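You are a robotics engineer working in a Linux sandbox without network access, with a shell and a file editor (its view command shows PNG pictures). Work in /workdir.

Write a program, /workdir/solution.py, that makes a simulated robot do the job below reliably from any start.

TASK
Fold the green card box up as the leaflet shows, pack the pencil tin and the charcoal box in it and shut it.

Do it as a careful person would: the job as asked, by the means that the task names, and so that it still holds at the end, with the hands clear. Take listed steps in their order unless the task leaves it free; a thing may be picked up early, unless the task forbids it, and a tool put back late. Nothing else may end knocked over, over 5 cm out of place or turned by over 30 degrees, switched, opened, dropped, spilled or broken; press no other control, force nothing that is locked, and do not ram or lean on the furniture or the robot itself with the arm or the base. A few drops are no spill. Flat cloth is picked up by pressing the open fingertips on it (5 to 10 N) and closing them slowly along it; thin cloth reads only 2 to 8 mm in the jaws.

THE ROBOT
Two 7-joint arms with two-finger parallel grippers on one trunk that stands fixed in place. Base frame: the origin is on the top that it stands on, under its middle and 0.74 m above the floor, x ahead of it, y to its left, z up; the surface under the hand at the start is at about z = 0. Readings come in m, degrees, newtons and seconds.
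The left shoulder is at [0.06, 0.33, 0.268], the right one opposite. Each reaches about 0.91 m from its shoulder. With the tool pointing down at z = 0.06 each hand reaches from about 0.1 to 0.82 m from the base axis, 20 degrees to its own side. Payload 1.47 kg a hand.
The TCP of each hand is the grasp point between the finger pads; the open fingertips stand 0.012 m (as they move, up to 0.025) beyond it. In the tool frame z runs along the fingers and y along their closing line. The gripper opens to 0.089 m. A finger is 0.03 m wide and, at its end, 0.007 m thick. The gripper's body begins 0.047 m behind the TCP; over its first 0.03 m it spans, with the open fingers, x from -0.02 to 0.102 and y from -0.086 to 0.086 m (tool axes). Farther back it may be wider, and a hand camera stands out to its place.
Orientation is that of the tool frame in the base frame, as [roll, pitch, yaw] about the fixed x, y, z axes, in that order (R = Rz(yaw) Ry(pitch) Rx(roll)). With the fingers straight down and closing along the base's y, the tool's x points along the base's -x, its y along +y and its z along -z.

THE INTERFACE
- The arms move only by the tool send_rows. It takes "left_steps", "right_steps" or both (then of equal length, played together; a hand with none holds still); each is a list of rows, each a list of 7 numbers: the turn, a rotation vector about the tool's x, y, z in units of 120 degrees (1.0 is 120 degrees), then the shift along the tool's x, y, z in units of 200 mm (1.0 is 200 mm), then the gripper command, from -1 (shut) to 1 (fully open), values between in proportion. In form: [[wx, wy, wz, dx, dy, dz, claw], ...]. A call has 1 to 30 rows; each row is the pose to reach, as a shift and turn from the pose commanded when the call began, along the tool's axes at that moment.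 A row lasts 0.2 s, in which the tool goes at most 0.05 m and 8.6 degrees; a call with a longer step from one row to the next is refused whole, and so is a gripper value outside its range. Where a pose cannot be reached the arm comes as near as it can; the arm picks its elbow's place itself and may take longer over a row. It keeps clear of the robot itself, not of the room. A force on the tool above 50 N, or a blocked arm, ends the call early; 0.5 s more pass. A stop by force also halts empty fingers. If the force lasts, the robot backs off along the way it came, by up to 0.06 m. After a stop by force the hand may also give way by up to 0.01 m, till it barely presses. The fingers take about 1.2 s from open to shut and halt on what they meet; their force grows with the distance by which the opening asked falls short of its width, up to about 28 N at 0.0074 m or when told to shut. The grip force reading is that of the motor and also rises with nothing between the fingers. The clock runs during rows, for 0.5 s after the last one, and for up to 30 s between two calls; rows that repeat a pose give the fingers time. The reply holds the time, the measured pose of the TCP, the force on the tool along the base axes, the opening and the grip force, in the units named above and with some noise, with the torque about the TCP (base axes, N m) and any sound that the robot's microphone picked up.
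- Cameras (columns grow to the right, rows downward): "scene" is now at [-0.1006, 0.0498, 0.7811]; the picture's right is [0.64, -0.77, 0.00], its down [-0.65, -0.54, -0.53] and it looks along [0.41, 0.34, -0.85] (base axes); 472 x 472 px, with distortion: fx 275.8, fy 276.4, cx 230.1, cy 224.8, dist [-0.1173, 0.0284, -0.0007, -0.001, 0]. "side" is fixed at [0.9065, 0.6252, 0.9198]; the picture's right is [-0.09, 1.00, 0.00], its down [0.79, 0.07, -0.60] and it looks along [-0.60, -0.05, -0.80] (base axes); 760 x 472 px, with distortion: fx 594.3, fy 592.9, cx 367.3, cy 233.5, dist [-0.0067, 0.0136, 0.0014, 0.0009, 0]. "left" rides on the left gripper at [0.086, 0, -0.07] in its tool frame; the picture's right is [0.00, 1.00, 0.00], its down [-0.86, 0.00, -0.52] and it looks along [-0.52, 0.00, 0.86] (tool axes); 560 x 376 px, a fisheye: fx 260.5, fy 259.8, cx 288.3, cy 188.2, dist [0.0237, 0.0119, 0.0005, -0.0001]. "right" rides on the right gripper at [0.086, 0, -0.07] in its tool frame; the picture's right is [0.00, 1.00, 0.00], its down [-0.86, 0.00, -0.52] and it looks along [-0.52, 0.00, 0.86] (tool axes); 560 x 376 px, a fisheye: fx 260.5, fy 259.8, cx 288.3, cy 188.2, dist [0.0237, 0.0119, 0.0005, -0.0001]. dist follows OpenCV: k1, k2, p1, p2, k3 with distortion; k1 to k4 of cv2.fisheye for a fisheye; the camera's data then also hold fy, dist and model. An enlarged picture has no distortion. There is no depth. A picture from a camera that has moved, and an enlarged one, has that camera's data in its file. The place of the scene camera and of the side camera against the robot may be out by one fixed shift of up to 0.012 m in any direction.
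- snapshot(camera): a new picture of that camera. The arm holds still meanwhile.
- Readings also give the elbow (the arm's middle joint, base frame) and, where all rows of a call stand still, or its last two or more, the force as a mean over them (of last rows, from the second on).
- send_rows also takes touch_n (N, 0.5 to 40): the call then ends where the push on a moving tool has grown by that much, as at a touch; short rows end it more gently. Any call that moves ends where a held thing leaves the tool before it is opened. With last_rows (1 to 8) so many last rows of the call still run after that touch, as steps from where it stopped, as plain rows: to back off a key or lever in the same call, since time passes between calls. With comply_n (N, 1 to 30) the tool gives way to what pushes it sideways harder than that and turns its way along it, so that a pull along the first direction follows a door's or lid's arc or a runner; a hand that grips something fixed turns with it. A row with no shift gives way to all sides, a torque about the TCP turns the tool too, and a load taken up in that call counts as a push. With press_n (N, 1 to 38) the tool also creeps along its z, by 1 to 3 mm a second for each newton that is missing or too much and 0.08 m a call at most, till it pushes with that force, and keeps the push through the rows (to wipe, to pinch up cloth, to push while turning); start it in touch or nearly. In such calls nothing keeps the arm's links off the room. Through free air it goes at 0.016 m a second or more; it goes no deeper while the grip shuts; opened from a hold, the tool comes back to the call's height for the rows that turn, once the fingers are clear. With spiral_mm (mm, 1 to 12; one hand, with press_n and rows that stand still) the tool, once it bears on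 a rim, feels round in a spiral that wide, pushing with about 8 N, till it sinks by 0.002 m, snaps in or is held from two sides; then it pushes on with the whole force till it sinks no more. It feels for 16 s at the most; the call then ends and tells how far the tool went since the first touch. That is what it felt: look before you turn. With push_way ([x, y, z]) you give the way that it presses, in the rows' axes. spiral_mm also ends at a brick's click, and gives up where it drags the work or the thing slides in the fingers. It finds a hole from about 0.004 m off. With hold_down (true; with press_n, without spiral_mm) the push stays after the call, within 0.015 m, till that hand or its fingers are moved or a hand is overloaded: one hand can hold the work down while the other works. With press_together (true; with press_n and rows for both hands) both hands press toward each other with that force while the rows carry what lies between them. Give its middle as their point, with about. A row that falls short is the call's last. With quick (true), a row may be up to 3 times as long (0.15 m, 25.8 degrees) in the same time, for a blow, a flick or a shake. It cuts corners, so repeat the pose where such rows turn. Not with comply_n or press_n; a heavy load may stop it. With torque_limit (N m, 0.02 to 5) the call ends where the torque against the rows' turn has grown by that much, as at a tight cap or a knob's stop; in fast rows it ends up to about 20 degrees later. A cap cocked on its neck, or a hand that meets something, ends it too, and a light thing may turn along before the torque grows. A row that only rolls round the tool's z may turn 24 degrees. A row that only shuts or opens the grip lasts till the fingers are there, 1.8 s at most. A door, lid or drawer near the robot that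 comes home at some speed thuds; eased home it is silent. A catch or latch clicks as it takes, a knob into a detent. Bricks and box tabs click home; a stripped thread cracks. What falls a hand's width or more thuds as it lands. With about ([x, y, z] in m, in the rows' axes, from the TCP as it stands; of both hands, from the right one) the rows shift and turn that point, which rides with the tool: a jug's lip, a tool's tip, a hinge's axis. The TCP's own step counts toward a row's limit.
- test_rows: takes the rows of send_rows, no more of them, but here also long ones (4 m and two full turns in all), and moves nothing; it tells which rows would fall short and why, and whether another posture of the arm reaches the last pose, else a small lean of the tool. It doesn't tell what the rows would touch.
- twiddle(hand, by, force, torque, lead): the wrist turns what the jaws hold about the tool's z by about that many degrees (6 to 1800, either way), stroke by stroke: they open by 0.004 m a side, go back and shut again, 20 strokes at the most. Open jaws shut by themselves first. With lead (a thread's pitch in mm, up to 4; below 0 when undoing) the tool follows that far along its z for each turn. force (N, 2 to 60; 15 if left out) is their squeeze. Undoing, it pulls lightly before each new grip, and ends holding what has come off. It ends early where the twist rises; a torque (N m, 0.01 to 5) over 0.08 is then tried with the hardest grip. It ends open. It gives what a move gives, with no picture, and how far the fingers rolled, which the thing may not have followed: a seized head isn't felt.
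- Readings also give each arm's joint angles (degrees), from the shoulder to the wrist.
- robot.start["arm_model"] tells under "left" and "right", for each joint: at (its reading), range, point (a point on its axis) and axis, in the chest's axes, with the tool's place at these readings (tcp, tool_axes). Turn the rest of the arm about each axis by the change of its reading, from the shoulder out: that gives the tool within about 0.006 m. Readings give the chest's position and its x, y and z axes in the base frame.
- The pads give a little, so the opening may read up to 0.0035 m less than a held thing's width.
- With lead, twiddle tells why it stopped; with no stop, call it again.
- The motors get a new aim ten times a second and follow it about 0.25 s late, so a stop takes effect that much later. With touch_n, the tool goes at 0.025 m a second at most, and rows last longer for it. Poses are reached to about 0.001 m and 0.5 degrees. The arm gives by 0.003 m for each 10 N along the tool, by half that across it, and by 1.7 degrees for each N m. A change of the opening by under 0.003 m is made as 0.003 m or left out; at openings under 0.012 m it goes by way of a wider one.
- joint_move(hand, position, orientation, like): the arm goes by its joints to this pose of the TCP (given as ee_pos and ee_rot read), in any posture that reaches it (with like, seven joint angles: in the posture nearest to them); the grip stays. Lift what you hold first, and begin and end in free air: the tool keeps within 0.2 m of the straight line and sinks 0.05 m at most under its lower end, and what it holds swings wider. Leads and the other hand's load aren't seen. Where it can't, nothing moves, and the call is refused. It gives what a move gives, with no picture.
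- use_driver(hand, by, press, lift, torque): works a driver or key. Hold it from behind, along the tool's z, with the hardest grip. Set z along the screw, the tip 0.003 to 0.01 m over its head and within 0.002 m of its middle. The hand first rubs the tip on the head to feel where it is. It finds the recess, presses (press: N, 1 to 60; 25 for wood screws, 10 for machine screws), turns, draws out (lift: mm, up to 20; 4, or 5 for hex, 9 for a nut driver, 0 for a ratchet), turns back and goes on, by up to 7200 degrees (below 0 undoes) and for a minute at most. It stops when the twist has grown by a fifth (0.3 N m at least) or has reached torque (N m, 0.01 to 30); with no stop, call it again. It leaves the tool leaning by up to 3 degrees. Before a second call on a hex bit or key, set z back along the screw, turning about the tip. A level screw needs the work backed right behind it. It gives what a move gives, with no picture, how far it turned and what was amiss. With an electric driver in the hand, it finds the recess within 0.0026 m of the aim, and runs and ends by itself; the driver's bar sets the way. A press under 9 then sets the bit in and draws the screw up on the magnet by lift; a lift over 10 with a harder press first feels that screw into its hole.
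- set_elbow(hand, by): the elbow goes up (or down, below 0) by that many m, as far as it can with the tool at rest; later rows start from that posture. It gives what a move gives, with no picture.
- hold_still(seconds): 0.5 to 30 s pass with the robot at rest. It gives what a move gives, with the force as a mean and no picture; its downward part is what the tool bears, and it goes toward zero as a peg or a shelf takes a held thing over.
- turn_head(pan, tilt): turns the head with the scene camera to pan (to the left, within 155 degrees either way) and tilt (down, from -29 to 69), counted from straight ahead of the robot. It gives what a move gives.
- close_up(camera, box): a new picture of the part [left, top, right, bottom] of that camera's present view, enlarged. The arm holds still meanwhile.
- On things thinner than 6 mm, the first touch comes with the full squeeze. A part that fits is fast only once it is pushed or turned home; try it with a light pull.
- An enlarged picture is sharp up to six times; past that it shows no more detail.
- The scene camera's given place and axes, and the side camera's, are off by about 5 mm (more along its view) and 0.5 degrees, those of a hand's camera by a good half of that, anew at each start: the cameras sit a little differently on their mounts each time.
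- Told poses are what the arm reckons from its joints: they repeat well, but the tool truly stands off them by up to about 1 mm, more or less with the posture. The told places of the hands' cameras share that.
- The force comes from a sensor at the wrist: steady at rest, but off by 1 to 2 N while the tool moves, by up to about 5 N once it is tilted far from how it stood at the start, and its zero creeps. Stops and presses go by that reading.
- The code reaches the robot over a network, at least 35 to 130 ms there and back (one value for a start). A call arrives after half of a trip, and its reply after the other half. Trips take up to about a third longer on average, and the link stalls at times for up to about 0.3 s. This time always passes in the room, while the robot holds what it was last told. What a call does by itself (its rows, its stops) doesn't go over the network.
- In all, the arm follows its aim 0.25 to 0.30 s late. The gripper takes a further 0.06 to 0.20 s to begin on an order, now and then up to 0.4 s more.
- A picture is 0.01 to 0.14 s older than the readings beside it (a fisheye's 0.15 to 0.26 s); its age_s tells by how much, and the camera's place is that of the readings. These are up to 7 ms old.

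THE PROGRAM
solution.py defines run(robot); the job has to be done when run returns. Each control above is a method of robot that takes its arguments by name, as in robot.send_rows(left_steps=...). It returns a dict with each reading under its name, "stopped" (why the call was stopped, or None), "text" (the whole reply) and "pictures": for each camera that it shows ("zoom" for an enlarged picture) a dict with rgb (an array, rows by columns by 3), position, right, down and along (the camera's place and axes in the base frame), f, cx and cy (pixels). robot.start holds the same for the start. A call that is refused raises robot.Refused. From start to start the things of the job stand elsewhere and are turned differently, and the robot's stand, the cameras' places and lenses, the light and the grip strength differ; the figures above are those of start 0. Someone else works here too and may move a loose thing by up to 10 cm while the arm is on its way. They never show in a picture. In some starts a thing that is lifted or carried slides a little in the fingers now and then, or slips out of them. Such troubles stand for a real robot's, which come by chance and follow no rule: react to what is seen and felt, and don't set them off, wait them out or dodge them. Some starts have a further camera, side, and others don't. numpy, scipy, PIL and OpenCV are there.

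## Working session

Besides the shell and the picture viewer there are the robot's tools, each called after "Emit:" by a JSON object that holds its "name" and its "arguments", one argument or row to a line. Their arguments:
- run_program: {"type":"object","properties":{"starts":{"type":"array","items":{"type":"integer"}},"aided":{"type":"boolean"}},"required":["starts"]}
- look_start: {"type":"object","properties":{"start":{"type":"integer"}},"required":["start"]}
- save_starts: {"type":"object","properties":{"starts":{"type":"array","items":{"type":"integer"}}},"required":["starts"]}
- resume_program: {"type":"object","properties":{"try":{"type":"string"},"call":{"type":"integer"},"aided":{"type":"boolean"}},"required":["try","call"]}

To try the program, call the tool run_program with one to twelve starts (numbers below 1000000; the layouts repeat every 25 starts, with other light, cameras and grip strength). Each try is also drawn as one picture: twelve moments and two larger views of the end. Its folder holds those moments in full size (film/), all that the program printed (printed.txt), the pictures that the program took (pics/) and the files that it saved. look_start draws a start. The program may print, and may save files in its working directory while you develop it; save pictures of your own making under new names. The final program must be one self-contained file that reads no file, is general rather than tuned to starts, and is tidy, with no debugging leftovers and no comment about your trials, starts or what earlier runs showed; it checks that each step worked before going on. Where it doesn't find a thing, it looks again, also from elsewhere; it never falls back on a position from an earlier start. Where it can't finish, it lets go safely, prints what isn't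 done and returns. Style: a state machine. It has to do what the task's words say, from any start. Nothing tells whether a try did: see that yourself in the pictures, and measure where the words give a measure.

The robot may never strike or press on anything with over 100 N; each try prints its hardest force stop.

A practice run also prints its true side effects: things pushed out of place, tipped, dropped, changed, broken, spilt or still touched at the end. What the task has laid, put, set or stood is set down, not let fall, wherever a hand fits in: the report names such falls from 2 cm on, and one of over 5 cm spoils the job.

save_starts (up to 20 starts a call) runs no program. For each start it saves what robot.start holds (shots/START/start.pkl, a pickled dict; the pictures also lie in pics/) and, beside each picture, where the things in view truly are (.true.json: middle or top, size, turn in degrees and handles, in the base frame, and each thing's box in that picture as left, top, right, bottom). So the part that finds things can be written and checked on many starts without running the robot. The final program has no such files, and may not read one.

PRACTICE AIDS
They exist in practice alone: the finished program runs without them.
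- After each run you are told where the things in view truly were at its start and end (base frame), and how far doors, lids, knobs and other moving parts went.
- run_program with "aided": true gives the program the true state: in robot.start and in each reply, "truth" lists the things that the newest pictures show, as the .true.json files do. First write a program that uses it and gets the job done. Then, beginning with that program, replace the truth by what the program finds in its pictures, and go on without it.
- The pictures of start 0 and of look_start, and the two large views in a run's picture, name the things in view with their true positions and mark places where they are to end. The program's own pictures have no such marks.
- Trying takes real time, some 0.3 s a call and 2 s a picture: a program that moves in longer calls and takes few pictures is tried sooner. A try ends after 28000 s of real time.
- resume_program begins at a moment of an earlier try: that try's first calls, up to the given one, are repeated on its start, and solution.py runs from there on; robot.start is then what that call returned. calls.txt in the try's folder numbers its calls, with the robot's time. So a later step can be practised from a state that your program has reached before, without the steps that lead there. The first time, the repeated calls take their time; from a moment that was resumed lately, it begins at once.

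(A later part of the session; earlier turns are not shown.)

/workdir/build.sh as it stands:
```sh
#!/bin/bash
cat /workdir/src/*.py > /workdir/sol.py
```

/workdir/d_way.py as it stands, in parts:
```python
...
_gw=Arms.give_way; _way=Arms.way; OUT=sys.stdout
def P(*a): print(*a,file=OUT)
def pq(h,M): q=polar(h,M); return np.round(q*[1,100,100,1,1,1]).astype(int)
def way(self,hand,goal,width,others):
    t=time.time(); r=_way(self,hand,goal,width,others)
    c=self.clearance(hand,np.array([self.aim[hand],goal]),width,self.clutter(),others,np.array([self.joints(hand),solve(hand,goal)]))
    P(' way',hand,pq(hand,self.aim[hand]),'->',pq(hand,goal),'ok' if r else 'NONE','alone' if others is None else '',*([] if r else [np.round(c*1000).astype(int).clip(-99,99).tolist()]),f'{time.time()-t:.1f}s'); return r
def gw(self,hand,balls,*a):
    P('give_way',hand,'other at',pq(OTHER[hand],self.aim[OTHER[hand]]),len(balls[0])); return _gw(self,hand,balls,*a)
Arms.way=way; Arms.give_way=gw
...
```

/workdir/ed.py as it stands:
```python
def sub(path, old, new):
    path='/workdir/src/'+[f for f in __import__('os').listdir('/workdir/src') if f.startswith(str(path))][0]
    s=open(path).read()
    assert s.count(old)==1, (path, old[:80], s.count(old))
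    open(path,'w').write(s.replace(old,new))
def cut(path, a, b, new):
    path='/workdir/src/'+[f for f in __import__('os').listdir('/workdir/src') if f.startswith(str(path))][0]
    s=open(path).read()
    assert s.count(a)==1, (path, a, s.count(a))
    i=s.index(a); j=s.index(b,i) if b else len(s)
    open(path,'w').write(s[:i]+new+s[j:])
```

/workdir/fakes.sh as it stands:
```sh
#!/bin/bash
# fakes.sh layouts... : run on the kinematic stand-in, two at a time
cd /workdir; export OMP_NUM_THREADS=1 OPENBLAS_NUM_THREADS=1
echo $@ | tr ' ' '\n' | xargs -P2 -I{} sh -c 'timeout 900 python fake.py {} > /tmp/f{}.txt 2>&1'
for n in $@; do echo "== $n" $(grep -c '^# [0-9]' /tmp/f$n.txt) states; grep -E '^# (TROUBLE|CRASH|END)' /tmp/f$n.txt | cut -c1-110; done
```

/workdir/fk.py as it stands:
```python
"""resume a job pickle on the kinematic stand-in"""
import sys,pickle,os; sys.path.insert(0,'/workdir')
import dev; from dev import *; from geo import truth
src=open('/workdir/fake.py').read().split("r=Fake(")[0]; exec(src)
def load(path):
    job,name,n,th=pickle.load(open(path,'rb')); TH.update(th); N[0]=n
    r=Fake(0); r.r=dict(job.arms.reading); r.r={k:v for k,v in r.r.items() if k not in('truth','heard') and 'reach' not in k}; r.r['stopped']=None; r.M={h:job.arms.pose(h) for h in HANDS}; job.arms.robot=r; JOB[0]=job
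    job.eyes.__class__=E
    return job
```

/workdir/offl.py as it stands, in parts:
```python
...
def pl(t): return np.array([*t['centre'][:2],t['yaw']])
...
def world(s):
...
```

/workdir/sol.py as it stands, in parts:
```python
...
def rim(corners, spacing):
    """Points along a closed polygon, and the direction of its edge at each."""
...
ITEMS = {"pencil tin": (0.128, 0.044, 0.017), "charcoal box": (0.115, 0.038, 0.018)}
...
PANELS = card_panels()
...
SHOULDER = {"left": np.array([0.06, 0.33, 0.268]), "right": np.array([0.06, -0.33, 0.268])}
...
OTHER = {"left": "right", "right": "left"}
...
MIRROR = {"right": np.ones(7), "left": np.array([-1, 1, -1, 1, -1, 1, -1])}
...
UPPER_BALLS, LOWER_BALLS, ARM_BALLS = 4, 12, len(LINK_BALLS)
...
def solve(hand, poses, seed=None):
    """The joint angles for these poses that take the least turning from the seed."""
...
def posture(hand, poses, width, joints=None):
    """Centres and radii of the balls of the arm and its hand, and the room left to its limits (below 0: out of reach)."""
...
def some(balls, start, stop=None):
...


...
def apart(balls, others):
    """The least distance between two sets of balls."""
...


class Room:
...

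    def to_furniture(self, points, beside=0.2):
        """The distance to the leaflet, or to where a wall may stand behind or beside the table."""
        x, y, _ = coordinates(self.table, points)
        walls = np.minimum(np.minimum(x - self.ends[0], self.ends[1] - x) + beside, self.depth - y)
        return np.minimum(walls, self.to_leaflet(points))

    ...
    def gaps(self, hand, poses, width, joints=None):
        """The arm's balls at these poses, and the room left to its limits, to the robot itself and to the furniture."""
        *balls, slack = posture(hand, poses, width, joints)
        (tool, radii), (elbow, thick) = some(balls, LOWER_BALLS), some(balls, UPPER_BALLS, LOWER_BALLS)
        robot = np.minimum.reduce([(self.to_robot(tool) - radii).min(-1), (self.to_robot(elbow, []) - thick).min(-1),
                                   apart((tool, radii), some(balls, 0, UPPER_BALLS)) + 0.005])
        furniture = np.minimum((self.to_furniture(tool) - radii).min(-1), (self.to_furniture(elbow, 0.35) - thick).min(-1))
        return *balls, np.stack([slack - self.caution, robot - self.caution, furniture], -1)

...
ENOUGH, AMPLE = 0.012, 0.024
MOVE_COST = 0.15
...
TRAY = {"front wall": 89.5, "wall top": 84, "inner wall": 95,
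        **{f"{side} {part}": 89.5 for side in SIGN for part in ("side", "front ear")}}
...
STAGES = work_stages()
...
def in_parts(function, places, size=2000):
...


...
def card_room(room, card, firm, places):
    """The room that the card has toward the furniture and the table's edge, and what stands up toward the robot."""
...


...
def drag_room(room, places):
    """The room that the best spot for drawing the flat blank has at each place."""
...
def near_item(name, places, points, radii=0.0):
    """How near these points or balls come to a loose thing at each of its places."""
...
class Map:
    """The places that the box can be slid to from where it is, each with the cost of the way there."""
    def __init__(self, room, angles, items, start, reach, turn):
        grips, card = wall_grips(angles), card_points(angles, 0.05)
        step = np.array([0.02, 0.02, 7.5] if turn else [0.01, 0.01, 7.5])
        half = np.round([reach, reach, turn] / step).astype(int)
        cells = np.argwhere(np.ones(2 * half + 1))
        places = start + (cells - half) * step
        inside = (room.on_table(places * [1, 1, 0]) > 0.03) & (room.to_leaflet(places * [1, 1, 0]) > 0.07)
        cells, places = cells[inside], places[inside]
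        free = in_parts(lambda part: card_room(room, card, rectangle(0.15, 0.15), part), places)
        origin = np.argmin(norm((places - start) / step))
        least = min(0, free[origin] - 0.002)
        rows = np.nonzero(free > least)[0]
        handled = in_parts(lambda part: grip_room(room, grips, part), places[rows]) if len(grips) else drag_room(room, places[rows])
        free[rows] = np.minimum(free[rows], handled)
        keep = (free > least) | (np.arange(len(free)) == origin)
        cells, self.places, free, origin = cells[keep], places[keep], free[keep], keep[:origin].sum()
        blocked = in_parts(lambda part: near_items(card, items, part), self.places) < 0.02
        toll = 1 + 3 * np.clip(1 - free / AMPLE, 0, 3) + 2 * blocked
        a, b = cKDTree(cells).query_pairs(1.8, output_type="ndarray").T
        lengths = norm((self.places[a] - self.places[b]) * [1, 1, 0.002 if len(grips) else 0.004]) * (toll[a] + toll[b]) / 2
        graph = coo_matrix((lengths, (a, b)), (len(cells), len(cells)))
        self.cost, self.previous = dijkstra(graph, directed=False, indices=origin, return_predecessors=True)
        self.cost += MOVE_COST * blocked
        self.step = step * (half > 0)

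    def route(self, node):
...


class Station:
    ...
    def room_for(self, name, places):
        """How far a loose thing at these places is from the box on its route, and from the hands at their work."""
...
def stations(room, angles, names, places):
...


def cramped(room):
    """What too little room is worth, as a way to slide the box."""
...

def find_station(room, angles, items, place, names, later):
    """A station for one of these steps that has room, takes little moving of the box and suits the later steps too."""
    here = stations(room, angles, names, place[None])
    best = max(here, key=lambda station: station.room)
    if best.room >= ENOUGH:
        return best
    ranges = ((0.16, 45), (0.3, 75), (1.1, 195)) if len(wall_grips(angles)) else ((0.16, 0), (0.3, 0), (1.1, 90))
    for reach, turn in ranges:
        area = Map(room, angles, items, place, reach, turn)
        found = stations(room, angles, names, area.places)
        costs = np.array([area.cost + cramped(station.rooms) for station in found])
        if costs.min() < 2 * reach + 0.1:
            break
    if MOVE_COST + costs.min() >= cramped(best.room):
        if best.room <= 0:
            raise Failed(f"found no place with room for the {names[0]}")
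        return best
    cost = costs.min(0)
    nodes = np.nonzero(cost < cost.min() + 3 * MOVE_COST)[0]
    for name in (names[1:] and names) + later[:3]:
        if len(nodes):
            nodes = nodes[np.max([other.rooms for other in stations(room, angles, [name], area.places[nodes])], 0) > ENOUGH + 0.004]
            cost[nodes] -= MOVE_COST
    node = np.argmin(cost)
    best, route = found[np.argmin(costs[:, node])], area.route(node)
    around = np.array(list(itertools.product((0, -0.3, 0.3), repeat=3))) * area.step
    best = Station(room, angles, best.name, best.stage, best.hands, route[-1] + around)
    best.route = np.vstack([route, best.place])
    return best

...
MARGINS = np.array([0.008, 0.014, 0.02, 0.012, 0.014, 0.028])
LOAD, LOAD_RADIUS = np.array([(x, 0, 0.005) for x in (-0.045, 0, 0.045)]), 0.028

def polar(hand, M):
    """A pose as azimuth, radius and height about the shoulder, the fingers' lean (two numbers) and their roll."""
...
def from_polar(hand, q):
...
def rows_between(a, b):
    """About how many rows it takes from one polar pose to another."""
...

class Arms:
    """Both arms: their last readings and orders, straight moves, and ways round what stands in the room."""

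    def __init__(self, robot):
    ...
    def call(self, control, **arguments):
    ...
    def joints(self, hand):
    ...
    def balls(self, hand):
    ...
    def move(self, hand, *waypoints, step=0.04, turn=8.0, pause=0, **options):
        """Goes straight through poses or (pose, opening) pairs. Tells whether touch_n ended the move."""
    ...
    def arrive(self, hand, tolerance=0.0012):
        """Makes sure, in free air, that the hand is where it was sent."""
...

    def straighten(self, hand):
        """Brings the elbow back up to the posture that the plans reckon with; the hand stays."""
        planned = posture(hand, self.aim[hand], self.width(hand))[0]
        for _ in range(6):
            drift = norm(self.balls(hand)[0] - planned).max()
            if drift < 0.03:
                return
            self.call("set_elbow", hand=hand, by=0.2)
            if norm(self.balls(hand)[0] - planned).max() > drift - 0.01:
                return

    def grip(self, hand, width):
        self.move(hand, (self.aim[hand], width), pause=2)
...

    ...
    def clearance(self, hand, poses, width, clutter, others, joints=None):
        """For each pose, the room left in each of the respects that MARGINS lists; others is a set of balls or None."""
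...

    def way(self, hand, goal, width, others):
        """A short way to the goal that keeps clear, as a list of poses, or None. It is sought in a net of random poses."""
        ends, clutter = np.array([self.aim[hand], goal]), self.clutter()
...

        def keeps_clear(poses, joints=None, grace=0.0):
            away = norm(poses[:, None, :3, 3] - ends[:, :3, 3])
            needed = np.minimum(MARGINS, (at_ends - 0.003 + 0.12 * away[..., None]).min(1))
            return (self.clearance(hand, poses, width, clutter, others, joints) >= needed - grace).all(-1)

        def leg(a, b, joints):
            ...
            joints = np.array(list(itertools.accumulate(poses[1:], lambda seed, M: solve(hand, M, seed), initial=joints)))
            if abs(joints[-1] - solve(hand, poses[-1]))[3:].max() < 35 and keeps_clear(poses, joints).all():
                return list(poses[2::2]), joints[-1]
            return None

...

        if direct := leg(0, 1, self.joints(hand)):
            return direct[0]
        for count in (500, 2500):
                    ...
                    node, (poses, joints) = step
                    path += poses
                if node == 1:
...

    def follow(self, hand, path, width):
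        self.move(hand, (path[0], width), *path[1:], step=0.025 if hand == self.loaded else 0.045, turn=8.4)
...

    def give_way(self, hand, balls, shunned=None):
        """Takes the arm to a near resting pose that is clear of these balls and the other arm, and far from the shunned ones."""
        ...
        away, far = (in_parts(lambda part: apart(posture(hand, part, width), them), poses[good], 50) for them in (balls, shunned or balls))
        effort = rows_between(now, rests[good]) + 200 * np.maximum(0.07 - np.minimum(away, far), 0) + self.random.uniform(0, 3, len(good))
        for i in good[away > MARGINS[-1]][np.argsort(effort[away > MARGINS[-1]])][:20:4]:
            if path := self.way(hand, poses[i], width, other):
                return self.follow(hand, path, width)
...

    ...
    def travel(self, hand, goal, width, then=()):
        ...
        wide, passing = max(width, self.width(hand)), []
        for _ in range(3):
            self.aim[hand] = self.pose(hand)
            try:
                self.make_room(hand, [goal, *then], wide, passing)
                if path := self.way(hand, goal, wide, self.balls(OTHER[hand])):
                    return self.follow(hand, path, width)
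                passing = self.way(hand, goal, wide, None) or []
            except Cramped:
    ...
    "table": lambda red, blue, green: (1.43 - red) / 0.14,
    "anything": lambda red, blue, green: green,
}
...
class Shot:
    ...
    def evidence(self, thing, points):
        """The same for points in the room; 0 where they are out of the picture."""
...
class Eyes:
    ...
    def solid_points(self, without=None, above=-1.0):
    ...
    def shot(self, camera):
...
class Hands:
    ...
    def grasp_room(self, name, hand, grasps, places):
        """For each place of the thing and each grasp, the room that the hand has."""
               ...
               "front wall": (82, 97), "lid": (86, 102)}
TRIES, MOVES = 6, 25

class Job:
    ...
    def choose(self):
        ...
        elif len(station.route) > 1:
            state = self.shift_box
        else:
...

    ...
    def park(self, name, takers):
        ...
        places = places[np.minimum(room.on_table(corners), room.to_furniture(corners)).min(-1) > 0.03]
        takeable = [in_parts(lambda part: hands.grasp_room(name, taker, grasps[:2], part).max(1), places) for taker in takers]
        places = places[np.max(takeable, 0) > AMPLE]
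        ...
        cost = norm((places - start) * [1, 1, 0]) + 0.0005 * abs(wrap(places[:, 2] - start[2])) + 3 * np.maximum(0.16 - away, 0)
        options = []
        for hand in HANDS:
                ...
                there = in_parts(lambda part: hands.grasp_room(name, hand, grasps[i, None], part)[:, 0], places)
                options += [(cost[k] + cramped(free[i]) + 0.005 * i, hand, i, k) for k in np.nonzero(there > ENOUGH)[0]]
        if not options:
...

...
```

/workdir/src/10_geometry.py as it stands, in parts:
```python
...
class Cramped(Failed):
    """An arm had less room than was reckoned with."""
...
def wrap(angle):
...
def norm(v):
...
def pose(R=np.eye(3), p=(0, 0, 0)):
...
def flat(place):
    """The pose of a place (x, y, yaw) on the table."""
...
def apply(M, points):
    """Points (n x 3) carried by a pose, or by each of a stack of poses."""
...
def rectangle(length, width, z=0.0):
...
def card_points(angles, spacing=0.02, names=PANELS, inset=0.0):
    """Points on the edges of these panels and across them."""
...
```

```bash
cd /workdir; export OMP_NUM_THREADS=1 OPENBLAS_NUM_THREADS=1; cat > /tmp/t.py <<'E'
import sys; sys.path.insert(0,'/workdir')
from offl import *
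room,th=world(4); p=pl(th['green card box']); ang={n:0 for n in PANELS}; items={n:pl(th[n]) for n in ITEMS}
t=time.time(); area=Map(room,ang,items,p,1.1,90); print(time.time()-t,len(area.places),np.isfinite(area.cost).sum())
found=stations(room,ang,['right side','left side'],area.places); print(time.time()-t)
R=np.max([s.rooms for s in found],0)
for lo in (0.004,0.008,0.012,0.016,0.023):
  for side in (1,-1):
    m=(R>lo)&(area.places[:,1]*side>-0.2*side)
    if m.any(): i=np.nonzero(m)[0][np.argmin(area.cost[m])]; print(lo,side,m.sum(),area.places[i],round(area.cost[i],2))
m=(R>0.016)&(area.places[:,1]>0); i=np.nonzero(m)[0][np.argmin(area.cost[m])]; r=area.route(i)
print(np.c_[r,card_room(room,card_points(ang,.05),rectangle(.15,.15),r),drag_room(room,r)][::2])
E
python /tmp/t.py
```

```text
0.7187018394470215 5534 5520
6.996663570404053
0.004 1 16 [   0.312    0.263 -249.5  ] 2.09
0.004 -1 1 [   0.232   -0.457 -122.   ] 1.3
0.008 1 2 [   0.352    0.243 -249.5  ] 2.24Traceback (most recent call last):
  File "/tmp/t.py", line 11, in <module>
    m=(R>0.016)&(area.places[:,1]>0); i=np.nonzero(m)[0][np.argmin(area.cost[m])]; r=area.route(i)
                                                         ~~~~~~~~~^^^^^^^^^^^^^^
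    return _wrapfunc(a, 'argmin', axis=axis, out=out, **kwds)
    return bound(*args, **kwds)
ValueError: attempt to get argmin of an empty sequence
```

```bash
cd /workdir; export OMP_NUM_THREADS=1 OPENBLAS_NUM_THREADS=1; cat > /tmp/t.py <<'E'
import sys; sys.path.insert(0,'/workdir')
from offl import *
import sol
room,th=world(4); print(room.ends,room.depth,pl(th['leaflet']))
if len(sys.argv)>1: room.ends=(room.ends[0]-0.015,room.ends[1]+.3); room.depth=0.8
places=np.array([(x,y,a) for x in np.arange(0.1,0.62,0.02) for y in np.arange(0.05,0.4,0.02) for a in np.arange(0,360,7.5)])
ang={n:0 for n in PANELS}
for k,grp in enumerate([['right side','left side'],['right back ear','left back ear'],['right front ear','left front ear'],['front wall'],['right wing','left wing'],['flap'],['back wall'],['pencil tin'],['lid']]):
  for n in grp:
    found=stations(room,ang,[n],places); R=np.max([s.rooms for s in found],0); b=max(found,key=lambda s:s.room)
    print(n,[(R>lo).sum().item() for lo in (0,.008,.016,.023)],b.place,b.hands[1],round(b.room*1000),sorted(set((places[R>0.012,2]//30*30).astype(int).tolist())))
  for n in grp: ang.update(STAGES[n][0].result)
E
python /tmp/t.py > /tmp/o1 & python /tmp/t.py 1 > /tmp/o2; wait; cat /tmp/o1 /tmp/o2
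```

```text
(np.float64(-0.39), np.float64(0.5884477168556917)) 0.75 [  0.395  -0.135 -83.   ]
right side [71, 16, 0, 0] [ 0.32  0.23 97.5 ] left 14 [90, 300]
left side [93, 4, 0, 0] [ 0.42  0.29 90.  ] left 16 [60, 90]
right back ear [176, 46, 7, 0] [  0.22   0.21 330.  ] left 22 [0, 300, 330]
left back ear [37, 2, 0, 0] [  0.34   0.27 315.  ] left 12 []
right front ear [75, 18, 1, 0] [ 0.42  0.21 90.  ] left 20 [60, 90]
left front ear [81, 17, 1, 0] [  0.22   0.21 150.  ] left 20 [120, 150]
front wall [24, 3, 0, 0] [  0.24   0.19 142.5 ] left 13 [120]
right wing [243, 99, 48, 25] [  0.14   0.15 315.  ] left 24 [270, 300, 330]
left wing [108, 39, 14, 2] [  0.16   0.15 292.5 ] left 24 [240, 270, 300]
flap [374, 192, 102, 64] [  0.1    0.13 307.5 ] left 24 [90, 120, 240, 270, 300]
back wall [80, 31, 2, 0] [ 0.26  0.19 97.5 ] left 19 [90]
pencil tin [3211, 2314, 1520, 1145] [  0.16   0.11 330.  ] left 24 [0, 30, 60, 90, 120, 150, 180, 210, 240, 270, 300, 330]
lid [261, 124, 28, 11] [  0.24   0.23 300.  ] left 24 [60, 90, 120, 150, 180, 300]
(np.float64(-0.39), np.float64(0.5884477168556917)) 0.75 [  0.395  -0.135 -83.   ]
right side [244, 41, 3, 0] [ 0.34  0.23 97.5 ] left 19 [90, 300]
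left side [244, 44, 4, 0] [ 0.46  0.31 90.  ] left 20 [60, 90, 270]
right back ear [297, 64, 16, 2] [  0.34   0.27 307.5 ] left 24 [0, 240, 300, 330]
left back ear [123, 13, 5, 1] [  0.34   0.27 307.5 ] left 24 [300]
right front ear [192, 98, 38, 12] [ 0.44  0.21 82.5 ] left 24 [60, 90]
left front ear [174, 58, 9, 0] [ 0.46  0.25 90.  ] left 23 [60, 90, 120, 150]
front wall [72, 5, 0, 0] [  0.24   0.19 142.5 ] left 13 [120, 150]
right wing [414, 238, 118, 48] [ 0.56  0.23 90.  ] left 24 [60, 90, 240, 270, 300, 330]
left wing [198, 86, 32, 14] [  0.16   0.15 292.5 ] left 24 [240, 270, 300]
flap [628, 347, 186, 114] [  0.1    0.13 307.5 ] left 24 [90, 120, 240, 270, 300, 330]
back wall [127, 53, 11, 1] [  0.16   0.17 307.5 ] left 24 [90, 300]
pencil tin [4385, 3197, 2249, 1686] [  0.16   0.11 330.  ] left 24 [0, 30, 60, 90, 120, 150, 180, 210, 240, 270, 300, 330]
lid [499, 232, 85, 39] [  0.24   0.23 300.  ] left 24 [30, 60, 90, 120, 150, 180, 270, 300]
```

```bash
cd /workdir; export OMP_NUM_THREADS=1 OPENBLAS_NUM_THREADS=1; python - <<'E'
from ed import *
sub(30,'''        self.cost += MOVE_COST * blocked''','''        self.cost = 0.5 * np.log1p(self.cost / 0.5) + MOVE_COST * blocked''')
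sub(30,'''(0.3, 0), (1.1, 90))''','''(0.3, 0), (1.1, 120))''')
E
./build.sh; timeout 570 python p_test.py 4 > /tmp/o1 & timeout 570 python p_test.py 1 5 13 8 > /tmp/o2; wait; cat /tmp/o1 /tmp/o2
```

```text
4 (1,-16,-167) >(33,23,-262) RSl15!p >(42,29,-262) LSl13 >(22,22,-390) RBEl' >(32,26,-407) LBEl'17 >(41,20,-267) RFEl >(22,22,-207) LFEl >(24,20,-216) FWl18 >(37,22,-252) LWl'13 >(52,22,-267) RWl12 >(40,25,-244) Fl >(30,20,-259) BWl17 PTl CBl >(36,26,-229) Lr n=12 43s
1 (12,-15,-173) >(38,19,-286) RSl!p LSl18 >(36,12,-246) RBEr'18 >(39,21,-236) LBEr'14 RFEl20 LFEl20 >(31,17,-228) FWl >(41,19,-261) LWl' >(49,19,-246) RWl'20 Fr >(36,17,-268) BWl PTl CBl >(30,13,-276) Ll n=8 32s
5 (2,56,-177) >(36,-8,-167) LSr'!c RSr'15 RBEl LBEl RFEl18 LFEl12 FWl15 LWr' RWr'18 >(34,-2,-160) Fr BWr16 PTl CBl Lr n=2 34s
13 (s24 t8 147) >(s26 t7 147) LSl14 >(s34 t13 132) RSl!p LBEl17 RBEl17 RFEl LFEl FWl18 >(s49 t10 140) LWl RWl17 >(s47 t15 140) Fr17 >(s36 t11 147) BWr12 PTl CBl >(s34 t14 147) Lr n=6 10s
8 (s22 t4 113) >(s22 t9 113) RSl >(s35 t13 136) LSl!p LBEl RBEl20 RFEl LFEl FWl12 >(s46 t16 136) LWl RWl >(s44 t15 150) Fr BWr13 PTl CBl >(s35 t18 150) Lr n=5 12s
```

```bash
cd /workdir; export OMP_NUM_THREADS=1 OPENBLAS_NUM_THREADS=1; python - <<'E'
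from ed import *
sub(50,'''    "anything":''','''    "bare wood": lambda red, blue, green: np.minimum(1.5 - red, red - 1) / 0.08,
    "anything":''')
cut(70,'''        takeable = [in_parts''','''        options = []''','''        free = np.max([in_parts(lambda part: hands.grasp_room(name, taker, grasps[:2], part).max(1), places) for taker in takers], 0)
        places, free = places[free > AMPLE], free[free > AMPLE]
        away = np.minimum(hands.station.room_for(name, places), near_item(name, places, eyes.solid_points(without=name)))
        places, free, away = (part[away > 0.025] for part in (places, free, away))
        bare = eyes.shot("scene").evidence("bare wood", apply(flat(places), rim(rectangle(0.14, 0.08), 0.02)[0])).mean(-1)
        cost = (norm((places - start) * [1, 1, 0]) + 0.0005 * abs(wrap(places[:, 2] - start[2])) - 0.15 * bare
                + 3 * np.maximum(0.16 - away, 0) + 5 * np.maximum(0.05 - free, 0))
''')
sub(70,'''                options += [(cost[k] + cramped(free[i]) + 0.005 * i, hand, i, k) for''','''                options += [(cost[k] + cramped(free[i]) + cramped(there[k]) + 0.005 * i, hand, i, k) for''')
E
./build.sh; timeout 575 ./fakes.sh 4 1 5 13 8
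```

```text
(no output)
```

```bash
cd /workdir; for n in 4 1 5 13 8; do echo == $n; grep '^#' /tmp/f$n.txt | grep -v '^# OK' | sed 's/ room=/ r/; s/^# //; s/shift_box/sh/; s/ t=[0-9]*//' | cut -c1-100 | head -42; done; pgrep -f fake.py
```

```text
== 4
2 clear pencil tin [right side] v0 by left r15 at (12,-157,-167.0) -> (332,229,-262.2)
23 sh  [right side] v0 by left r15 at (12,-157,-167.0) -> (332,229,-262.2)
TROUBLE at 23 in sh: the left arm finds no clear way
26 sh  [right side] v0 by left r15 at (12,-157,-167.0) -> (332,229,-262.2)
TROUBLE at 26 in sh: the left arm finds no clear way
29 sh  [right side] v0 by left r15 at (12,-157,-167.0) -> (338,229,-262.2)
TROUBLE at 29 in sh: the left arm finds no clear way
32 sh  [right side] v0 by left r14 at (12,-157,-167.0) -> (338,229,-264.5)
50 sh  [right side] v0 by left r15 at (18,-139,-167.0) -> (344,227,-262.2)
61 sh  [right side] v0 by left r15 at (30,-103,-167.0) -> (350,231,-259.2)
72 sh  [right side] v0 by left r15 at (70,-43,-167.0) -> (350,231,-259.2)
83 sh  [right side] v0 by left r15 at (70,17,-167.0) -> (350,231,-259.2)
95 sh  [right side] v0 by left r13 at (45,15,178.0) -> (359,235,103.0)
109 sh  [right side] v0 by left r15 at (50,-11,170.5) -> (350,229,97.8)
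120 sh  [right side] v0 by left r13 at (50,25,170.5) -> (344,225,97.8)
131 sh  [right side] v0 by left r14 at (52,-1,163.0) -> (352,233,100.8)
141 sh  [right side] v0 by left r14 at (52,59,163.0) -> (352,233,100.8)
151 sh  [right side] v0 by left r15 at (46,7,148.0) -> (346,227,97.8)
162 sh  [right side] v0 by left r15 at (66,67,148.0) -> (346,227,97.8)
173 sh  [right side] v0 by left r15 at (58,42,140.5) -> (344,228,97.8)
184 sh  [right side] v0 by left r15 at (78,102,140.5) -> (344,228,97.8)
195 sh  [right side] v0 by left r15 at (118,142,140.5) -> (344,228,97.8)
209 sh  [right side] v0 by left r14 at (106,118,133.0) -> (352,232,100.8)
219 sh  [right side] v0 by left r16 at (99,107,129.3) -> (345,227,97.0)
232 sh  [right side] v0 by left r16 at (139,167,129.3) -> (345,227,97.0)
245 sh  [right side] v0 by left r15 at (124,146,121.8) -> (344,226,97.0)
257 sh  [right side] v0 by left r15 at (164,206,121.8) -> (344,226,97.0)
269 sh  [right side] v0 by left r16 at (145,188,114.3) -> (345,228,97.0)
279 sh  [right side] v0 by left r13 at (135,179,110.5) -> (355,233,100.8)
291 sh  [right side] v0 by left r12 at (138,170,106.8) -> (355,240,106.8)
302 sh  [right side] v0 by left r12 at (198,210,106.8) -> (355,240,106.8)
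314 sh  [right side] v0 by left r12 at (268,240,106.8) -> (355,240,106.8)
TROUBLE at 325 in moved: things don't come to lie where they should
END missing ['right side', 'left side', 'right back ear', 'left back ear', 'right front ear', 'left 
== 1
2 clear pencil tin [right side] v0 by left r24 at (122,-154,-173.3) -> (382,186,-285.8)
TROUBLE at 3 in clear: the right arm finds no clear way
6 clear pencil tin [right side] v0 by left r24 at (122,-154,-173.3) -> (402,206,-285.8)
TROUBLE at 8 in clear: the right arm finds no clear way
11 clear pencil tin [left side] v0 by left r24 at (122,-154,-173.3) -> (402,260,-235.5)
TROUBLE at 12 in clear: the right arm finds no clear way
15 clear pencil tin [left side] v0 by left r24 at (122,-154,-173.3) -> (402,260,-235.5)
TROUBLE at 16 in clear: found no way to move the pencil tin
END missing ['right side', 'left side', 'right back ear', 'left back ear', 'right front ear', 'left 
== 5
2 clear charcoal box [right side] v0 by right r24 at (16,558,-176.8) -> (316,-82,-146.8)
23 sh  [right side] v0 by right r24 at (16,558,-176.8) -> (276,-62,-116.8)
33 sh  [right side] v0 by right r24 at (16,498,-176.8) -> (276,-62,-116.8)
43 sh  [right side] v0 by right r24 at (-4,496,-169.3) -> (276,-64,-116.8)
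54 sh  [right side] v0 by right r24 at (-4,436,-169.3) -> (276,-64,-116.8)
67 sh  [right side] v0 by right r24 at (-4,400,-169.3) -> (276,-60,-116.8)
79 sh  [right side] v0 by right r24 at (8,364,-169.3) -> (268,-56,-116.8)
90 sh  [left side] v0 by right r12 at (28,304,-169.3) -> (171,1,-169.3)
100 sh  [left side] v1 by left r17 at (28,262,-169.3) -> (221,-35,-169.3)
== 13
2 sh  [left side] v0 by left r14 at (289,440,147.0) -> (292,460,147.0)
12 crease  [left side] v0 by left r14 at (292,460,147.0)
43 clear pencil tin [right side] v0 by left r24 at (292,460,147.0) -> (392,480,132.0)
60 sh  [right side] v0 by left r24 at (292,460,147.0) -> (392,480,132.0)
70 crease  [right side] v0 by left r24 at (392,480,132.0)
100 crease  [left back ear] v0 by left r17 at (392,480,132.0)
123 crease  [right back ear] v0 by left r17 at (392,480,132.0)
142 crease  [right front ear] v0 by left r24 at (392,480,132.0)
165 crease  [left front ear] v0 by left r24 at (392,480,132.0)
178 crease  [front wall] v0 by left r18 at (392,480,132.0)
206 sh  [left wing] v0 by left r24 at (392,480,132.0) -> (472,606,139.5)
219 crease  [left wing] v0 by left r24 at (472,606,139.5)
244 crease  [right wing] v0 by left r17 at (472,606,139.5)
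TROUBLE at 244 in crease: the left arm finds no clear way
249 crease  [right wing] v0 by left r24 at (472,606,139.5)
275 sh  [flap] v0 by right r17 at (472,606,139.5) -> (498,552,139.5)
286 crease  [flap] v0 by right r17 at (498,552,139.5)
313 sh  [back wall] v0 by right r12 at (498,552,139.5) -> (398,506,147.0)
324 crease  [back wall] v0 by right r12 at (398,506,147.0)
346 pack  [pencil tin] v0 by left r24 at (398,506,147.0)
370 pack  [charcoal box] v0 by left r24 at (398,506,147.0)
393 pack  [charcoal box] v0 by left r24 at (398,506,147.0)
412 sh  [lid] v0 by right r24 at (398,506,147.0) -> (398,466,147.0)
421 crease  [lid] v0 by right r24 at (398,466,147.0)
END missing [] calls=446 wall=161 cpu=158
== 8
2 sh  [right side] v0 by left r24 at (249,457,113.0) -> (279,427,113.0)
13 crease  [right side] v0 by left r24 at (279,427,113.0)
TROUBLE at 39 in choose: the left arm finds nowhere to rest
46 clear pencil tin [left side] v0 by left r24 at (279,427,113.0) -> (399,487,135.5)
62 sh  [left side] v0 by left r24 at (279,427,113.0) -> (399,487,135.5)
73 crease  [left side] v0 by left r24 at (399,487,135.5)
102 crease  [left back ear] v0 by left r24 at (399,487,135.5)
123 crease  [right back ear] v0 by left r20 at (399,487,135.5)
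144 crease  [right front ear] v0 by left r24 at (399,487,135.5)
166 crease  [left front ear] v0 by left r24 at (399,487,135.5)
179 crease  [front wall] v0 by left r12 at (399,487,135.5)
207 sh  [left wing] v0 by left r24 at (399,487,135.5) -> (499,547,135.5)
219 crease  [left wing] v0 by left r24 at (499,547,135.5)
244 crease  [right wing] v0 by left r21 at (499,547,135.5)
267 sh  [flap] v0 by right r24 at (499,547,135.5) -> (479,533,150.5)
281 crease  [flap] v0 by right r24 at (479,533,150.5)
308 crease  [back wall] v0 by right r13 at (479,533,150.5)
333 pack  [pencil tin] v0 by left r24 at (479,533,150.5)
351 pack  [charcoal box] v0 by left r24 at (479,533,150.5)
368 pack  [charcoal box] v0 by left r24 at (479,533,150.5)
TROUBLE at 369 in pack: the left arm finds no clear way
372 pack  [charcoal box] v0 by left r24 at (479,533,150.5)
TROUBLE at 372 in pack: the right arm finds nowhere to rest
375 pack  [charcoal box] v0 by left r24 at (479,533,150.5)
TROUBLE at 375 in pack: the right arm finds nowhere to rest
378 pack  [charcoal box] v0 by left r24 at (479,533,150.5)
TROUBLE at 378 in pack: the right arm finds nowhere to rest
END missing ['charcoal box', 'lid'] calls=380 wall=530 cpu=465
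9582
9583
```

```bash
cd /workdir; export OMP_NUM_THREADS=1 OPENBLAS_NUM_THREADS=1; pkill xargs; pkill -f fake.py; (python d_way.py /tmp/fk/4/job_023.pkl 2>&1 | tail -8; python d_way.py /tmp/fk/13/job_244.pkl 2>&1 | tail -8) > /tmp/o1 & python d_way.py /tmp/fk/1/job_002.pkl 2>&1 | tail -8 > /tmp/o2; wait; cat /tmp/o1 /tmp/o2
```

```text
# choose right side
# shift_box right side
give_way right other at [ -45   50   33    0    0 -133] 124
give_way right other at [ -45   50   33    0    0 -133] 124
give_way right other at [ -45   50   33    0    0 -133] 124
FAILED the left arm finds no clear way
# crease right wing
 way left [12 37 11  4  3 37] -> [46 24 11 -4  0  4] NONE  [[85, 99, 93, 86, 43, 28], [39, 73, 99, 86, 83, 14]] 6.9s
 way left [12 37 11  4  3 37] -> [46 24 11 -4  0  4] ok alone 0.0s
 way left [12 37 11  4  3 37] -> [46 24 11 -4  0  4] NONE  [[85, 99, 93, 86, 43, 28], [39, 73, 99, 86, 83, 14]] 7.0s
 way left [12 37 11  4  3 37] -> [46 24 11 -4  0  4] ok alone 0.0s
 way left [12 37 11  4  3 37] -> [46 24 11 -4  0  4] NONE  [[85, 99, 93, 86, 43, 28], [39, 73, 99, 86, 83, 14]] 6.5s
 way left [12 37 11  4  3 37] -> [46 24 11 -4  0  4] ok alone 0.0s
FAILED the left arm finds no clear way
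# choose None
# clear right side
give_way left other at [-89  40  33   0   0 -91] 62
give_way left other at [-89  40  33   0   0 -91] 62
give_way left other at [-89  40  33   0   0 -91] 62
FAILED the right arm finds no clear way
```

```bash
cd /workdir; export OMP_NUM_THREADS=1 OPENBLAS_NUM_THREADS=1; python - <<'E'
s=open('d_way.py').read()
s=s.replace("return _gw(self,hand,balls,*a)","""diag(self,hand,balls); return _gw(self,hand,balls,*a)
def diag(self,hand,balls):
    now, width, other = polar(hand, self.aim[hand]), self.opening[hand], self.balls(OTHER[hand])
    rests = np.array(list(itertools.product(MIRROR[hand][0] * np.arange(-135, 76, 10), (0.25, 0.32, 0.4, 0.5, 0.6),(0.2, TRAVEL_Z), [0], [0], {np.clip(now[5], -140, 140), now[5] / 2})))
    poses = from_polar(hand, rests); c=self.clearance(hand, poses, width, self.clutter(), other); good=(c>MARGINS+.003).all(-1)
    away=in_parts(lambda part: apart(posture(hand, part, width), balls), poses, 50)
    i=np.argmax(np.where(good,away,-1)); j=np.argmax(away)
    P('  good',good.sum(),'az',rests[good,0].min(),rests[good,0].max(),'best away',round(away[i]*1000),rests[i,:3],'any',round(away[j]*1000),rests[j,:3],'tcp',balls[0][-1])""")
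open('d_way.py','w').write(s)
E
python d_way.py /tmp/fk/4/job_023.pkl 2>&1 | tail -3 > /tmp/o1 & python d_way.py /tmp/fk/1/job_002.pkl 2>&1 | tail -3 > /tmp/o2; wait; cat /tmp/o1 /tmp/o2
```

```text
give_way right other at [ -45   50   33    0    0 -133] 124
  good 203 az -135.0 75.0 best away 20 [-135.     0.4    0.2] any 20 [-135.     0.4    0.2] tcp [ 0.114 -0.071  0.016]
FAILED the left arm finds no clear way
give_way left other at [-89  40  33   0   0 -91] 62
  good 161 az -75.0 35.0 best away 27 [-65.    0.4   0.2] any 54 [135.     0.25   0.2 ] tcp [0.053 0.188 0.02 ]
FAILED the right arm finds no clear way
```

```bash
cd /workdir; export OMP_NUM_THREADS=1 OPENBLAS_NUM_THREADS=1; python - <<'E'
from ed import *
sub(20,'''    def to_furniture(self, points, beside=0.2):''','''    def to_furniture(self, points):''')
sub(20,'''self.ends[1] - x) + beside, self.depth - y)''','''self.ends[1] - x) + 0.4, self.depth - y)''')
sub(20,'''(self.to_furniture(elbow, 0.35) - thick)''','''(self.to_furniture(elbow) - thick)''')
sub(20,'''                                   apart((tool, radii), some(balls, 0, UPPER_BALLS)) + 0.005])''','''                                   apart((tool, radii), some(balls, 0, UPPER_BALLS)) + 0.005,
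                                   apart(balls, (SHOULDER[OTHER[hand]][None], 0.09))])''')
sub(40,'''    def way(self, hand, goal, width, others):''','''    def way(self, hand, goal, width, others, care=1.0):''')
sub(40,'''np.minimum(MARGINS, (at_ends - 0.003 + 0.12 * away[..., None]).min(1))''','''np.minimum(care * MARGINS, (at_ends - 0.003 + 0.12 * care ** 2 * away[..., None]).min(1))''')
sub(40,'''        for _ in range(3):
            self.aim[hand] = self.pose(hand)''','''        for care in (1.0, 0.8, 0.6):
            self.aim[hand] = self.pose(hand)''')
sub(40,'''wide, self.balls(OTHER[hand])):''','''wide, self.balls(OTHER[hand]), care):''')
sub(40,'''        for i in good[away > MARGINS[-1]][np.argsort(effort[away > MARGINS[-1]])][:20:4]:
            if path := self.way(hand, poses[i], width, other):''','''        for i, care in zip(good[away > 0.015][np.argsort(effort[away > 0.015])][::4], (1.0, 1.0, 0.8, 0.8, 0.6)):
            if path := self.way(hand, poses[i], width, other, care):''')
sub(70,'TRIES, MOVES = 6, 25','TRIES, MOVES = 6, 50')
E
sed -i 's/def way(self,hand,goal,width,others):/def way(self,hand,goal,width,others,*a):/; s/r=_way(self,hand,goal,width,others)/r=_way(self,hand,goal,width,others,*a)/' d_way.py; ./build.sh; (python d_way.py /tmp/fk/4/job_023.pkl 2>&1 | tail -8; python d_way.py /tmp/fk/13/job_244.pkl 2>&1 | tail -8) > /tmp/o1 & python d_way.py /tmp/fk/1/job_002.pkl 2>&1 | tail -8 > /tmp/o2; wait; cat /tmp/o1 /tmp/o2; sed -i 's/timeout 900/timeout 2500/' fakes.sh; nohup ./fakes.sh 1 4 5 8 13 14 15 16 17 18 19 20 21 22 24 28 > /tmp/fakes.txt 2>&1 &
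```

```text
# choose right side
# shift_box right side
give_way right other at [ -45   50   33    0    0 -133] 124
  good 289 az -135.0 75.0 best away 65 [-135.     0.4    0.2] any 65 [-135.     0.4    0.2] tcp [ 0.115 -0.136  0.016]
 way right [-23  40   9  11  10 -47] -> [-85  50  20   0   0 -24] ok  0.0s
 way left [ -45   50   33    0    0 -133] -> [-86  48  10   0   0 -94] ok  0.0s
# choose left wing
# crease right wing
 way left [12 37 11  4  3 37] -> [46 24 11 -4  0  4] NONE  [[85, 99, 93, 86, 43, 28], [39, 73, 99, 86, 83, 14]] 6.3s
 way left [12 37 11  4  3 37] -> [46 24 11 -4  0  4] ok alone 0.0s
 way left [12 37 11  4  3 37] -> [46 24 11 -4  0  4] ok  0.0s
 way right [-89  40  33   0   0 -91] -> [  95   49   12    0    0 -147] NONE  [[94, 99, 99, 99, 99, 99], [26, 31, 99, 95, 76, 1]] 2.8s
 way right [-89  40  33   0   0 -91] -> [  95   49   12    0    0 -147] NONE alone [[94, 99, 99, 99, 99, 99], [26, 31, 99, 95, 76, 99]] 13.8s
give_way left other at [-89  40  33   0   0 -91] 62
  good 279 az -75.0 135.0 best away 54 [135.     0.25   0.2 ] any 54 [135.     0.25   0.2 ] tcp [0.053 0.188 0.02 ]
 way left [ -55   50   33    0    0 -131] -> [ -65   50   33    0    0 -131] ok  0.0s
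 way right [-89  40  33   0   0 -91] -> [  95   49   12    0    0 -147] NONE  [[94, 99, 99, 99, 99, 85], [26, 31, 99, 95, 76, 7]] 2.3s
 way right [-89  40  33   0   0 -91] -> [  95   49   12    0    0 -147] NONE alone [[94, 99, 99, 99, 99, 99], [26, 31, 99, 95, 76, 99]] 13.3s
FAILED the right arm finds no clear way
```

```bash
cd /workdir; export OMP_NUM_THREADS=1 OPENBLAS_NUM_THREADS=1; pkill xargs; pkill -f fake.py; cat > /tmp/t.py <<'E'
import sys; sys.path.insert(0,'/workdir')
from fk import *
job=load('/tmp/fk_old/13/job_012.pkl'); a=job.arms
h='right'
for path in ([[-89,.4,.33,0,0,-91],[70,.5,.33,0,0,-147],[95,.49,.12,0,0,-147]],[[-89,.4,.33,0,0,-91],[0,.25,.33,0,0,-120],[70,.5,.33,0,0,-147]]):
  path=np.array(path,float); q=solve(h,from_polar(h,path)[0])
  for p0,p1 in zip(path,path[1:]):
    P=from_polar(h,np.linspace(p0,p1,50))
    for M in P: q=solve(h,M,q)
    print(np.round(q),np.round(solve(h,M)),norm(posture(h,M,0,q)[0]-posture(h,M,0)[0]).max())
E
python /tmp/t.py
```

```text
[  1.  14.  78.  95. -14.  82. 158.] [ 70.   4.   0.  95.   0.  81. 147.] 0.08895550744514466
[ 33.  28.  68. 120. -33.  54. 170.] [ 95.  12.   0. 121.   0.  47. 147.] 0.12625025450267768
[-48. -55.  28. 136.  22.  95.  91.] [  0. -45.  -0. 137.  -0.  88. 120.] 0.19292874768608537
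[-42. -45.  79.  92.  44.  96. 116.] [ 70.   4.   0.  95.   0.  81. 147.] 0.20998834520477772
```

```bash
cd /workdir; export OMP_NUM_THREADS=1 OPENBLAS_NUM_THREADS=1; python - <<'E'
from ed import *
sub(40,'''that keeps clear, as a list of poses, or None. It is sought in a net of random poses."""''','''that keeps clear, as legs of poses, or None. It is sought in a net of random poses."""''')
sub(40,'''            if abs(joints[-1] - solve(hand, poses[-1]))[3:].max() < 35 and keeps_clear(poses, joints).all():
                return list(poses[2::2]), joints[-1]
            return None''','''            planned = solve(hand, poses[-1])
            if abs(joints[-1] - planned)[3:].max() < 35 and keeps_clear(poses, joints).all():
                return list(poses[2::2]), planned if drift(hand, poses[-1], joints[-1]) > DRIFT else joints[-1]
            return None''')
sub(40,'''            return direct[0]''','''            return [direct[0]]''')
sub(40,'''                    path += poses''','''                    path.append(poses)''')
cut(40,'''    def straighten(self, hand):''','''    def grip(self''','''    def straighten(self, hand):
        """Brings the elbow back up to the posture that the plans reckon with, and tells how far off it stays."""
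        off = drift(hand, self.aim[hand], self.joints(hand))
        for _ in range(6 * (off > DRIFT)):
            self.call("set_elbow", hand=hand, by=0.2)
            before, off = off, drift(hand, self.aim[hand], self.joints(hand))
            if off < DRIFT or off > before - 0.01:
                break
        return off

''')
cut(40,'''    def follow(self''','''    def give_way(''','''    def follow(self, hand, legs, width):
        for leg in legs:
            self.move(hand, (leg[0], width), *leg[1:], step=0.025 if hand == self.loaded else 0.045, turn=8.4)
            if self.straighten(hand) > 2 * DRIFT and leg is not legs[-1]:
                raise Cramped(f"the {hand} elbow stays out of place")
        self.arrive(hand)

''')
sub(40,'''                passing = self.way(hand, goal, wide, None) or []''','''                passing = sum(self.way(hand, goal, wide, None) or [], [])''')
sub(40,'''class Arms:''','''def drift(hand, M, joints):
    """How far the arm with these joint angles is from its planned posture for that pose."""
    return norm(posture(hand, M, 0, joints)[0] - posture(hand, M, 0)[0]).max()


class Arms:''')
sub(40,'''LOAD, LOAD_RADIUS =''','''DRIFT = 0.03
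LOAD, LOAD_RADIUS =''')
E
./build.sh; python d_way.py /tmp/fk/1/job_002.pkl 2>&1 | tail -8;  nohup ./fakes.sh 1 4 5 8 13 14 15 16 17 18 19 20 21 22 24 28 > /tmp/fakes.txt 2>&1 &
```

```text
 way left [ -55   50   33    0    0 -131] -> [  35   50   33    0    0 -131] NONE  [[61, 99, 97, 99, 99, 6], [59, 99, 72, 99, 99, 34]] 1.2s
 way left [ -55   50   33    0    0 -131] -> [ 35  50  20   0   0 -65] NONE  [[61, 99, 97, 99, 99, 6], [99, 99, 61, 99, 99, 34]] 1.0s
 way left [ -55   50   33    0    0 -131] -> [  55   40   20    0    0 -131] NONE  [[61, 99, 97, 99, 99, 6], [59, 99, 68, 99, 99, 42]] 1.5s
 way left [ -55   50   33    0    0 -131] -> [  65   40   20    0    0 -131] NONE  [[61, 99, 97, 99, 99, 6], [59, 99, 35, 99, 99, 53]] 1.6s
 way left [ -55   50   33    0    0 -131] -> [-65  40  20   0   0 -65] ok  1.0s
 way right [  95   49    7    0    0 -147] -> [-43  31   7   0   0  51] NONE  [[24, 25, 99, 35, 85, 33], [60, 99, 67, 35, 71, 99]] 1.5s
 way right [  95   49    7    0    0 -147] -> [-43  31   7   0   0  51] ok alone 0.4s
FAILED the right arm finds no clear way
```

```bash
cd /workdir; export OMP_NUM_THREADS=1 OPENBLAS_NUM_THREADS=1; pkill xargs; pkill -f fake.py; python - <<'E'
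from ed import *
cut(40,'''        effort = rows_between(now, rests[good]) + 200''','''        for i, care in zip(''','''        effort = (0.3 * rows_between(now, rests[good]) + 200 * np.maximum(0.08 - np.minimum(away, far), 0)
                  + 0.12 * np.maximum(MIRROR[hand][0] * rests[good, 0], 0) + self.random.random(len(good)))
''')
E
./build.sh; python d_way.py /tmp/fk/1/job_002.pkl 2>&1 | tail -8;  nohup ./fakes.sh 1 4 5 8 13 14 15 16 17 18 19 20 21 22 24 28 > /tmp/fakes.txt 2>&1 &
```

```text
# choose None
# clear right side
give_way left other at [-89  40  33   0   0 -91] 62
  good 279 az -75.0 135.0 best away 54 [135.     0.25   0.2 ] any 54 [135.     0.25   0.2 ] tcp [0.053 0.188 0.02 ]
 way left [ -49   50   33    0    0 -131] -> [  65   40   20    0    0 -131] ok  0.0s
 way right [-89  40  33   0   0 -91] -> [  95   49   12    0    0 -147] ok  0.4s
 way right [  95   49    7    0    0 -147] -> [-43  31   7   0   0  51] ok  0.5s
```

```bash
sleep 570; cd /workdir; for n in 1 4; do echo == $n; grep '^#' /tmp/f$n.txt | grep -v '^# OK' | sed 's/ room=/ r/; s/^# //; s/shift_box/sh/; s/ t=[0-9]*//' | cut -c1-90 | awk '!/ sh /{print;p=0;next} p++%4==0' ; done
```

```text
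== 1
2 clear pencil tin [right side] v0 by left r24 at (122,-154,-173.3) -> (382,206,-278.3)
35 sh  [right side] v0 by left r24 at (122,-154,-173.3) -> (342,186,-255.8)
87 sh  [left side] v0 by left r10 at (97,36,171.7) -> (187,139,171.7)
105 crease  [left side] v0 by left r10 at (187,139,171.7)
144 sh  [right side] v0 by left r16 at (187,139,171.7) -> (227,73,154.5)
159 crease  [right side] v0 by left r16 at (227,73,154.5)
191 sh  [right back ear] v1 by right r16 at (227,73,154.5) -> (313,93,114.7)
202 crease  [right back ear] v1 by right r16 at (313,93,114.7)
229 sh  [left back ear] v1 by right r14 at (313,93,114.7) -> (393,207,124.5)
245 crease  [left back ear] v1 by right r14 at (393,207,124.5)
274 crease  [right front ear] v0 by left r19 at (393,207,124.5)
302 crease  [left front ear] v0 by left r19 at (393,207,124.5)
318 sh  [front wall] v0 by left r24 at (393,207,124.5) -> (293,201,139.5)
336 crease  [front wall] v0 by left r24 at (293,201,139.5)
376 sh  [left wing] v1 by left r24 at (293,201,139.5) -> (413,181,102.0)
389 crease  [left wing] v1 by left r24 at (413,181,102.0)
423 sh  [right wing] v1 by left r24 at (413,181,102.0) -> (499,161,102.0)
438 crease  [right wing] v1 by left r24 at (499,161,102.0)
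469 crease  [flap] v0 by right r24 at (499,161,102.0)
502 sh  [back wall] v0 by left r21 at (499,161,102.0) -> (353,141,87.0)
513 crease  [back wall] v0 by left r21 at (353,141,87.0)
542 pack  [pencil tin] v0 by left r24 at (353,141,87.0)
563 pack  [pencil tin] v0 by left r24 at (353,141,87.0)
585 pack  [charcoal box] v0 by left r24 at (353,141,87.0)
603 pack  [charcoal box] v0 by left r24 at (353,141,87.0)
623 sh  [lid] v0 by left r24 at (353,141,87.0) -> (313,141,87.0)
634 crease  [lid] v0 by left r24 at (313,141,87.0)
END missing [] calls=667 wall=236 cpu=221
== 4
2 clear charcoal box [left side] v1 by right r13 at (12,-157,-167.0) -> (172,-477,-194.8)
20 sh  [left side] v1 by right r13 at (12,-157,-167.0) -> (172,-477,-194.8)
71 sh  [left side] v1 by right r15 at (144,-360,-174.5) -> (164,-486,-189.5)
126 sh  [left side] v1 by right r13 at (164,-468,178.0) -> (177,-498,178.0)
138 crease  [left side] v1 by right r13 at (177,-498,178.0)
174 clear charcoal box [right side] v1 by right r24 at (177,-498,178.0) -> (257,-458,232.8
197 sh  [right side] v1 by right r17 at (177,-498,178.0) -> (271,-458,225.3)
209 crease  [right side] v1 by right r17 at (271,-458,-134.7)
247 sh  [right back ear] v1 by right r15 at (271,-458,-134.7) -> (257,-472,-155.0)
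262 crease  [right back ear] v1 by right r15 at (257,-472,-155.0)
289 crease  [left back ear] v1 by right r15 at (257,-472,-155.0)
TROUBLE at 302 in choose: found no place with room for the right front ear
TROUBLE at 309 in choose: found no place with room for the right front ear
TROUBLE at 313 in choose: found no place with room for the right front ear
TROUBLE at 317 in choose: found no place with room for the right front ear
END missing ['right front ear', 'left front ear', 'front wall', 'right wing', 'left wing',
```

```bash
cd /workdir; export OMP_NUM_THREADS=1 OPENBLAS_NUM_THREADS=1; python - <<'E'
from ed import *
sub(30,'''    cost = costs.min(0)
''','''    cost = costs.min(0)
    if reach > 1 and "front wall" in later:
        roomy = np.max([other.rooms for other in stations(room, {**angles, **TRAY}, ["front wall"], area.places)], 0)
        cost += 2 * cKDTree(area.places[roomy >= 0.6 * roomy.max(), :2]).query(area.places[:, :2])[0] * (roomy.max() > 0)
''')
sub(30,'''area.places[roomy >= 0.6 * roomy.max(), :2]''','''area.places[roomy >= roomy.max() - 0.008, :2]''')
E
./build.sh; timeout 570 python p_test.py 4; for n in 5 8 13 14 15; do [ -f /tmp/f$n.txt ] && echo == $n && grep -E '^# (TROUBLE|CRASH|END)' /tmp/f$n.txt | cut -c1-110; done
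```

```text
4 (1,-16,-167) >(33,23,-262) RSl15!p >(33,28,-264) LSr'8 >(43,27,-319) LBEr'10 >(29,29,-359) RBEl' >(41,28,-354) LFEr13 >(41,20,-266) RFEl14 >(24,20,-216) FWl18 >(37,22,-253) LWl'14 >(53,22,-266) RWl12 >(40,25,-244) Fl >(25,18,-266) BWl19 PTl20 CBr20 Ll17 n=11 91s
== 5
== 8
# END missing [] t=641 calls=449 wall=104 cpu=99
== 13
# END missing [] t=701 calls=479 wall=123 cpu=119
== 14
== 15
```

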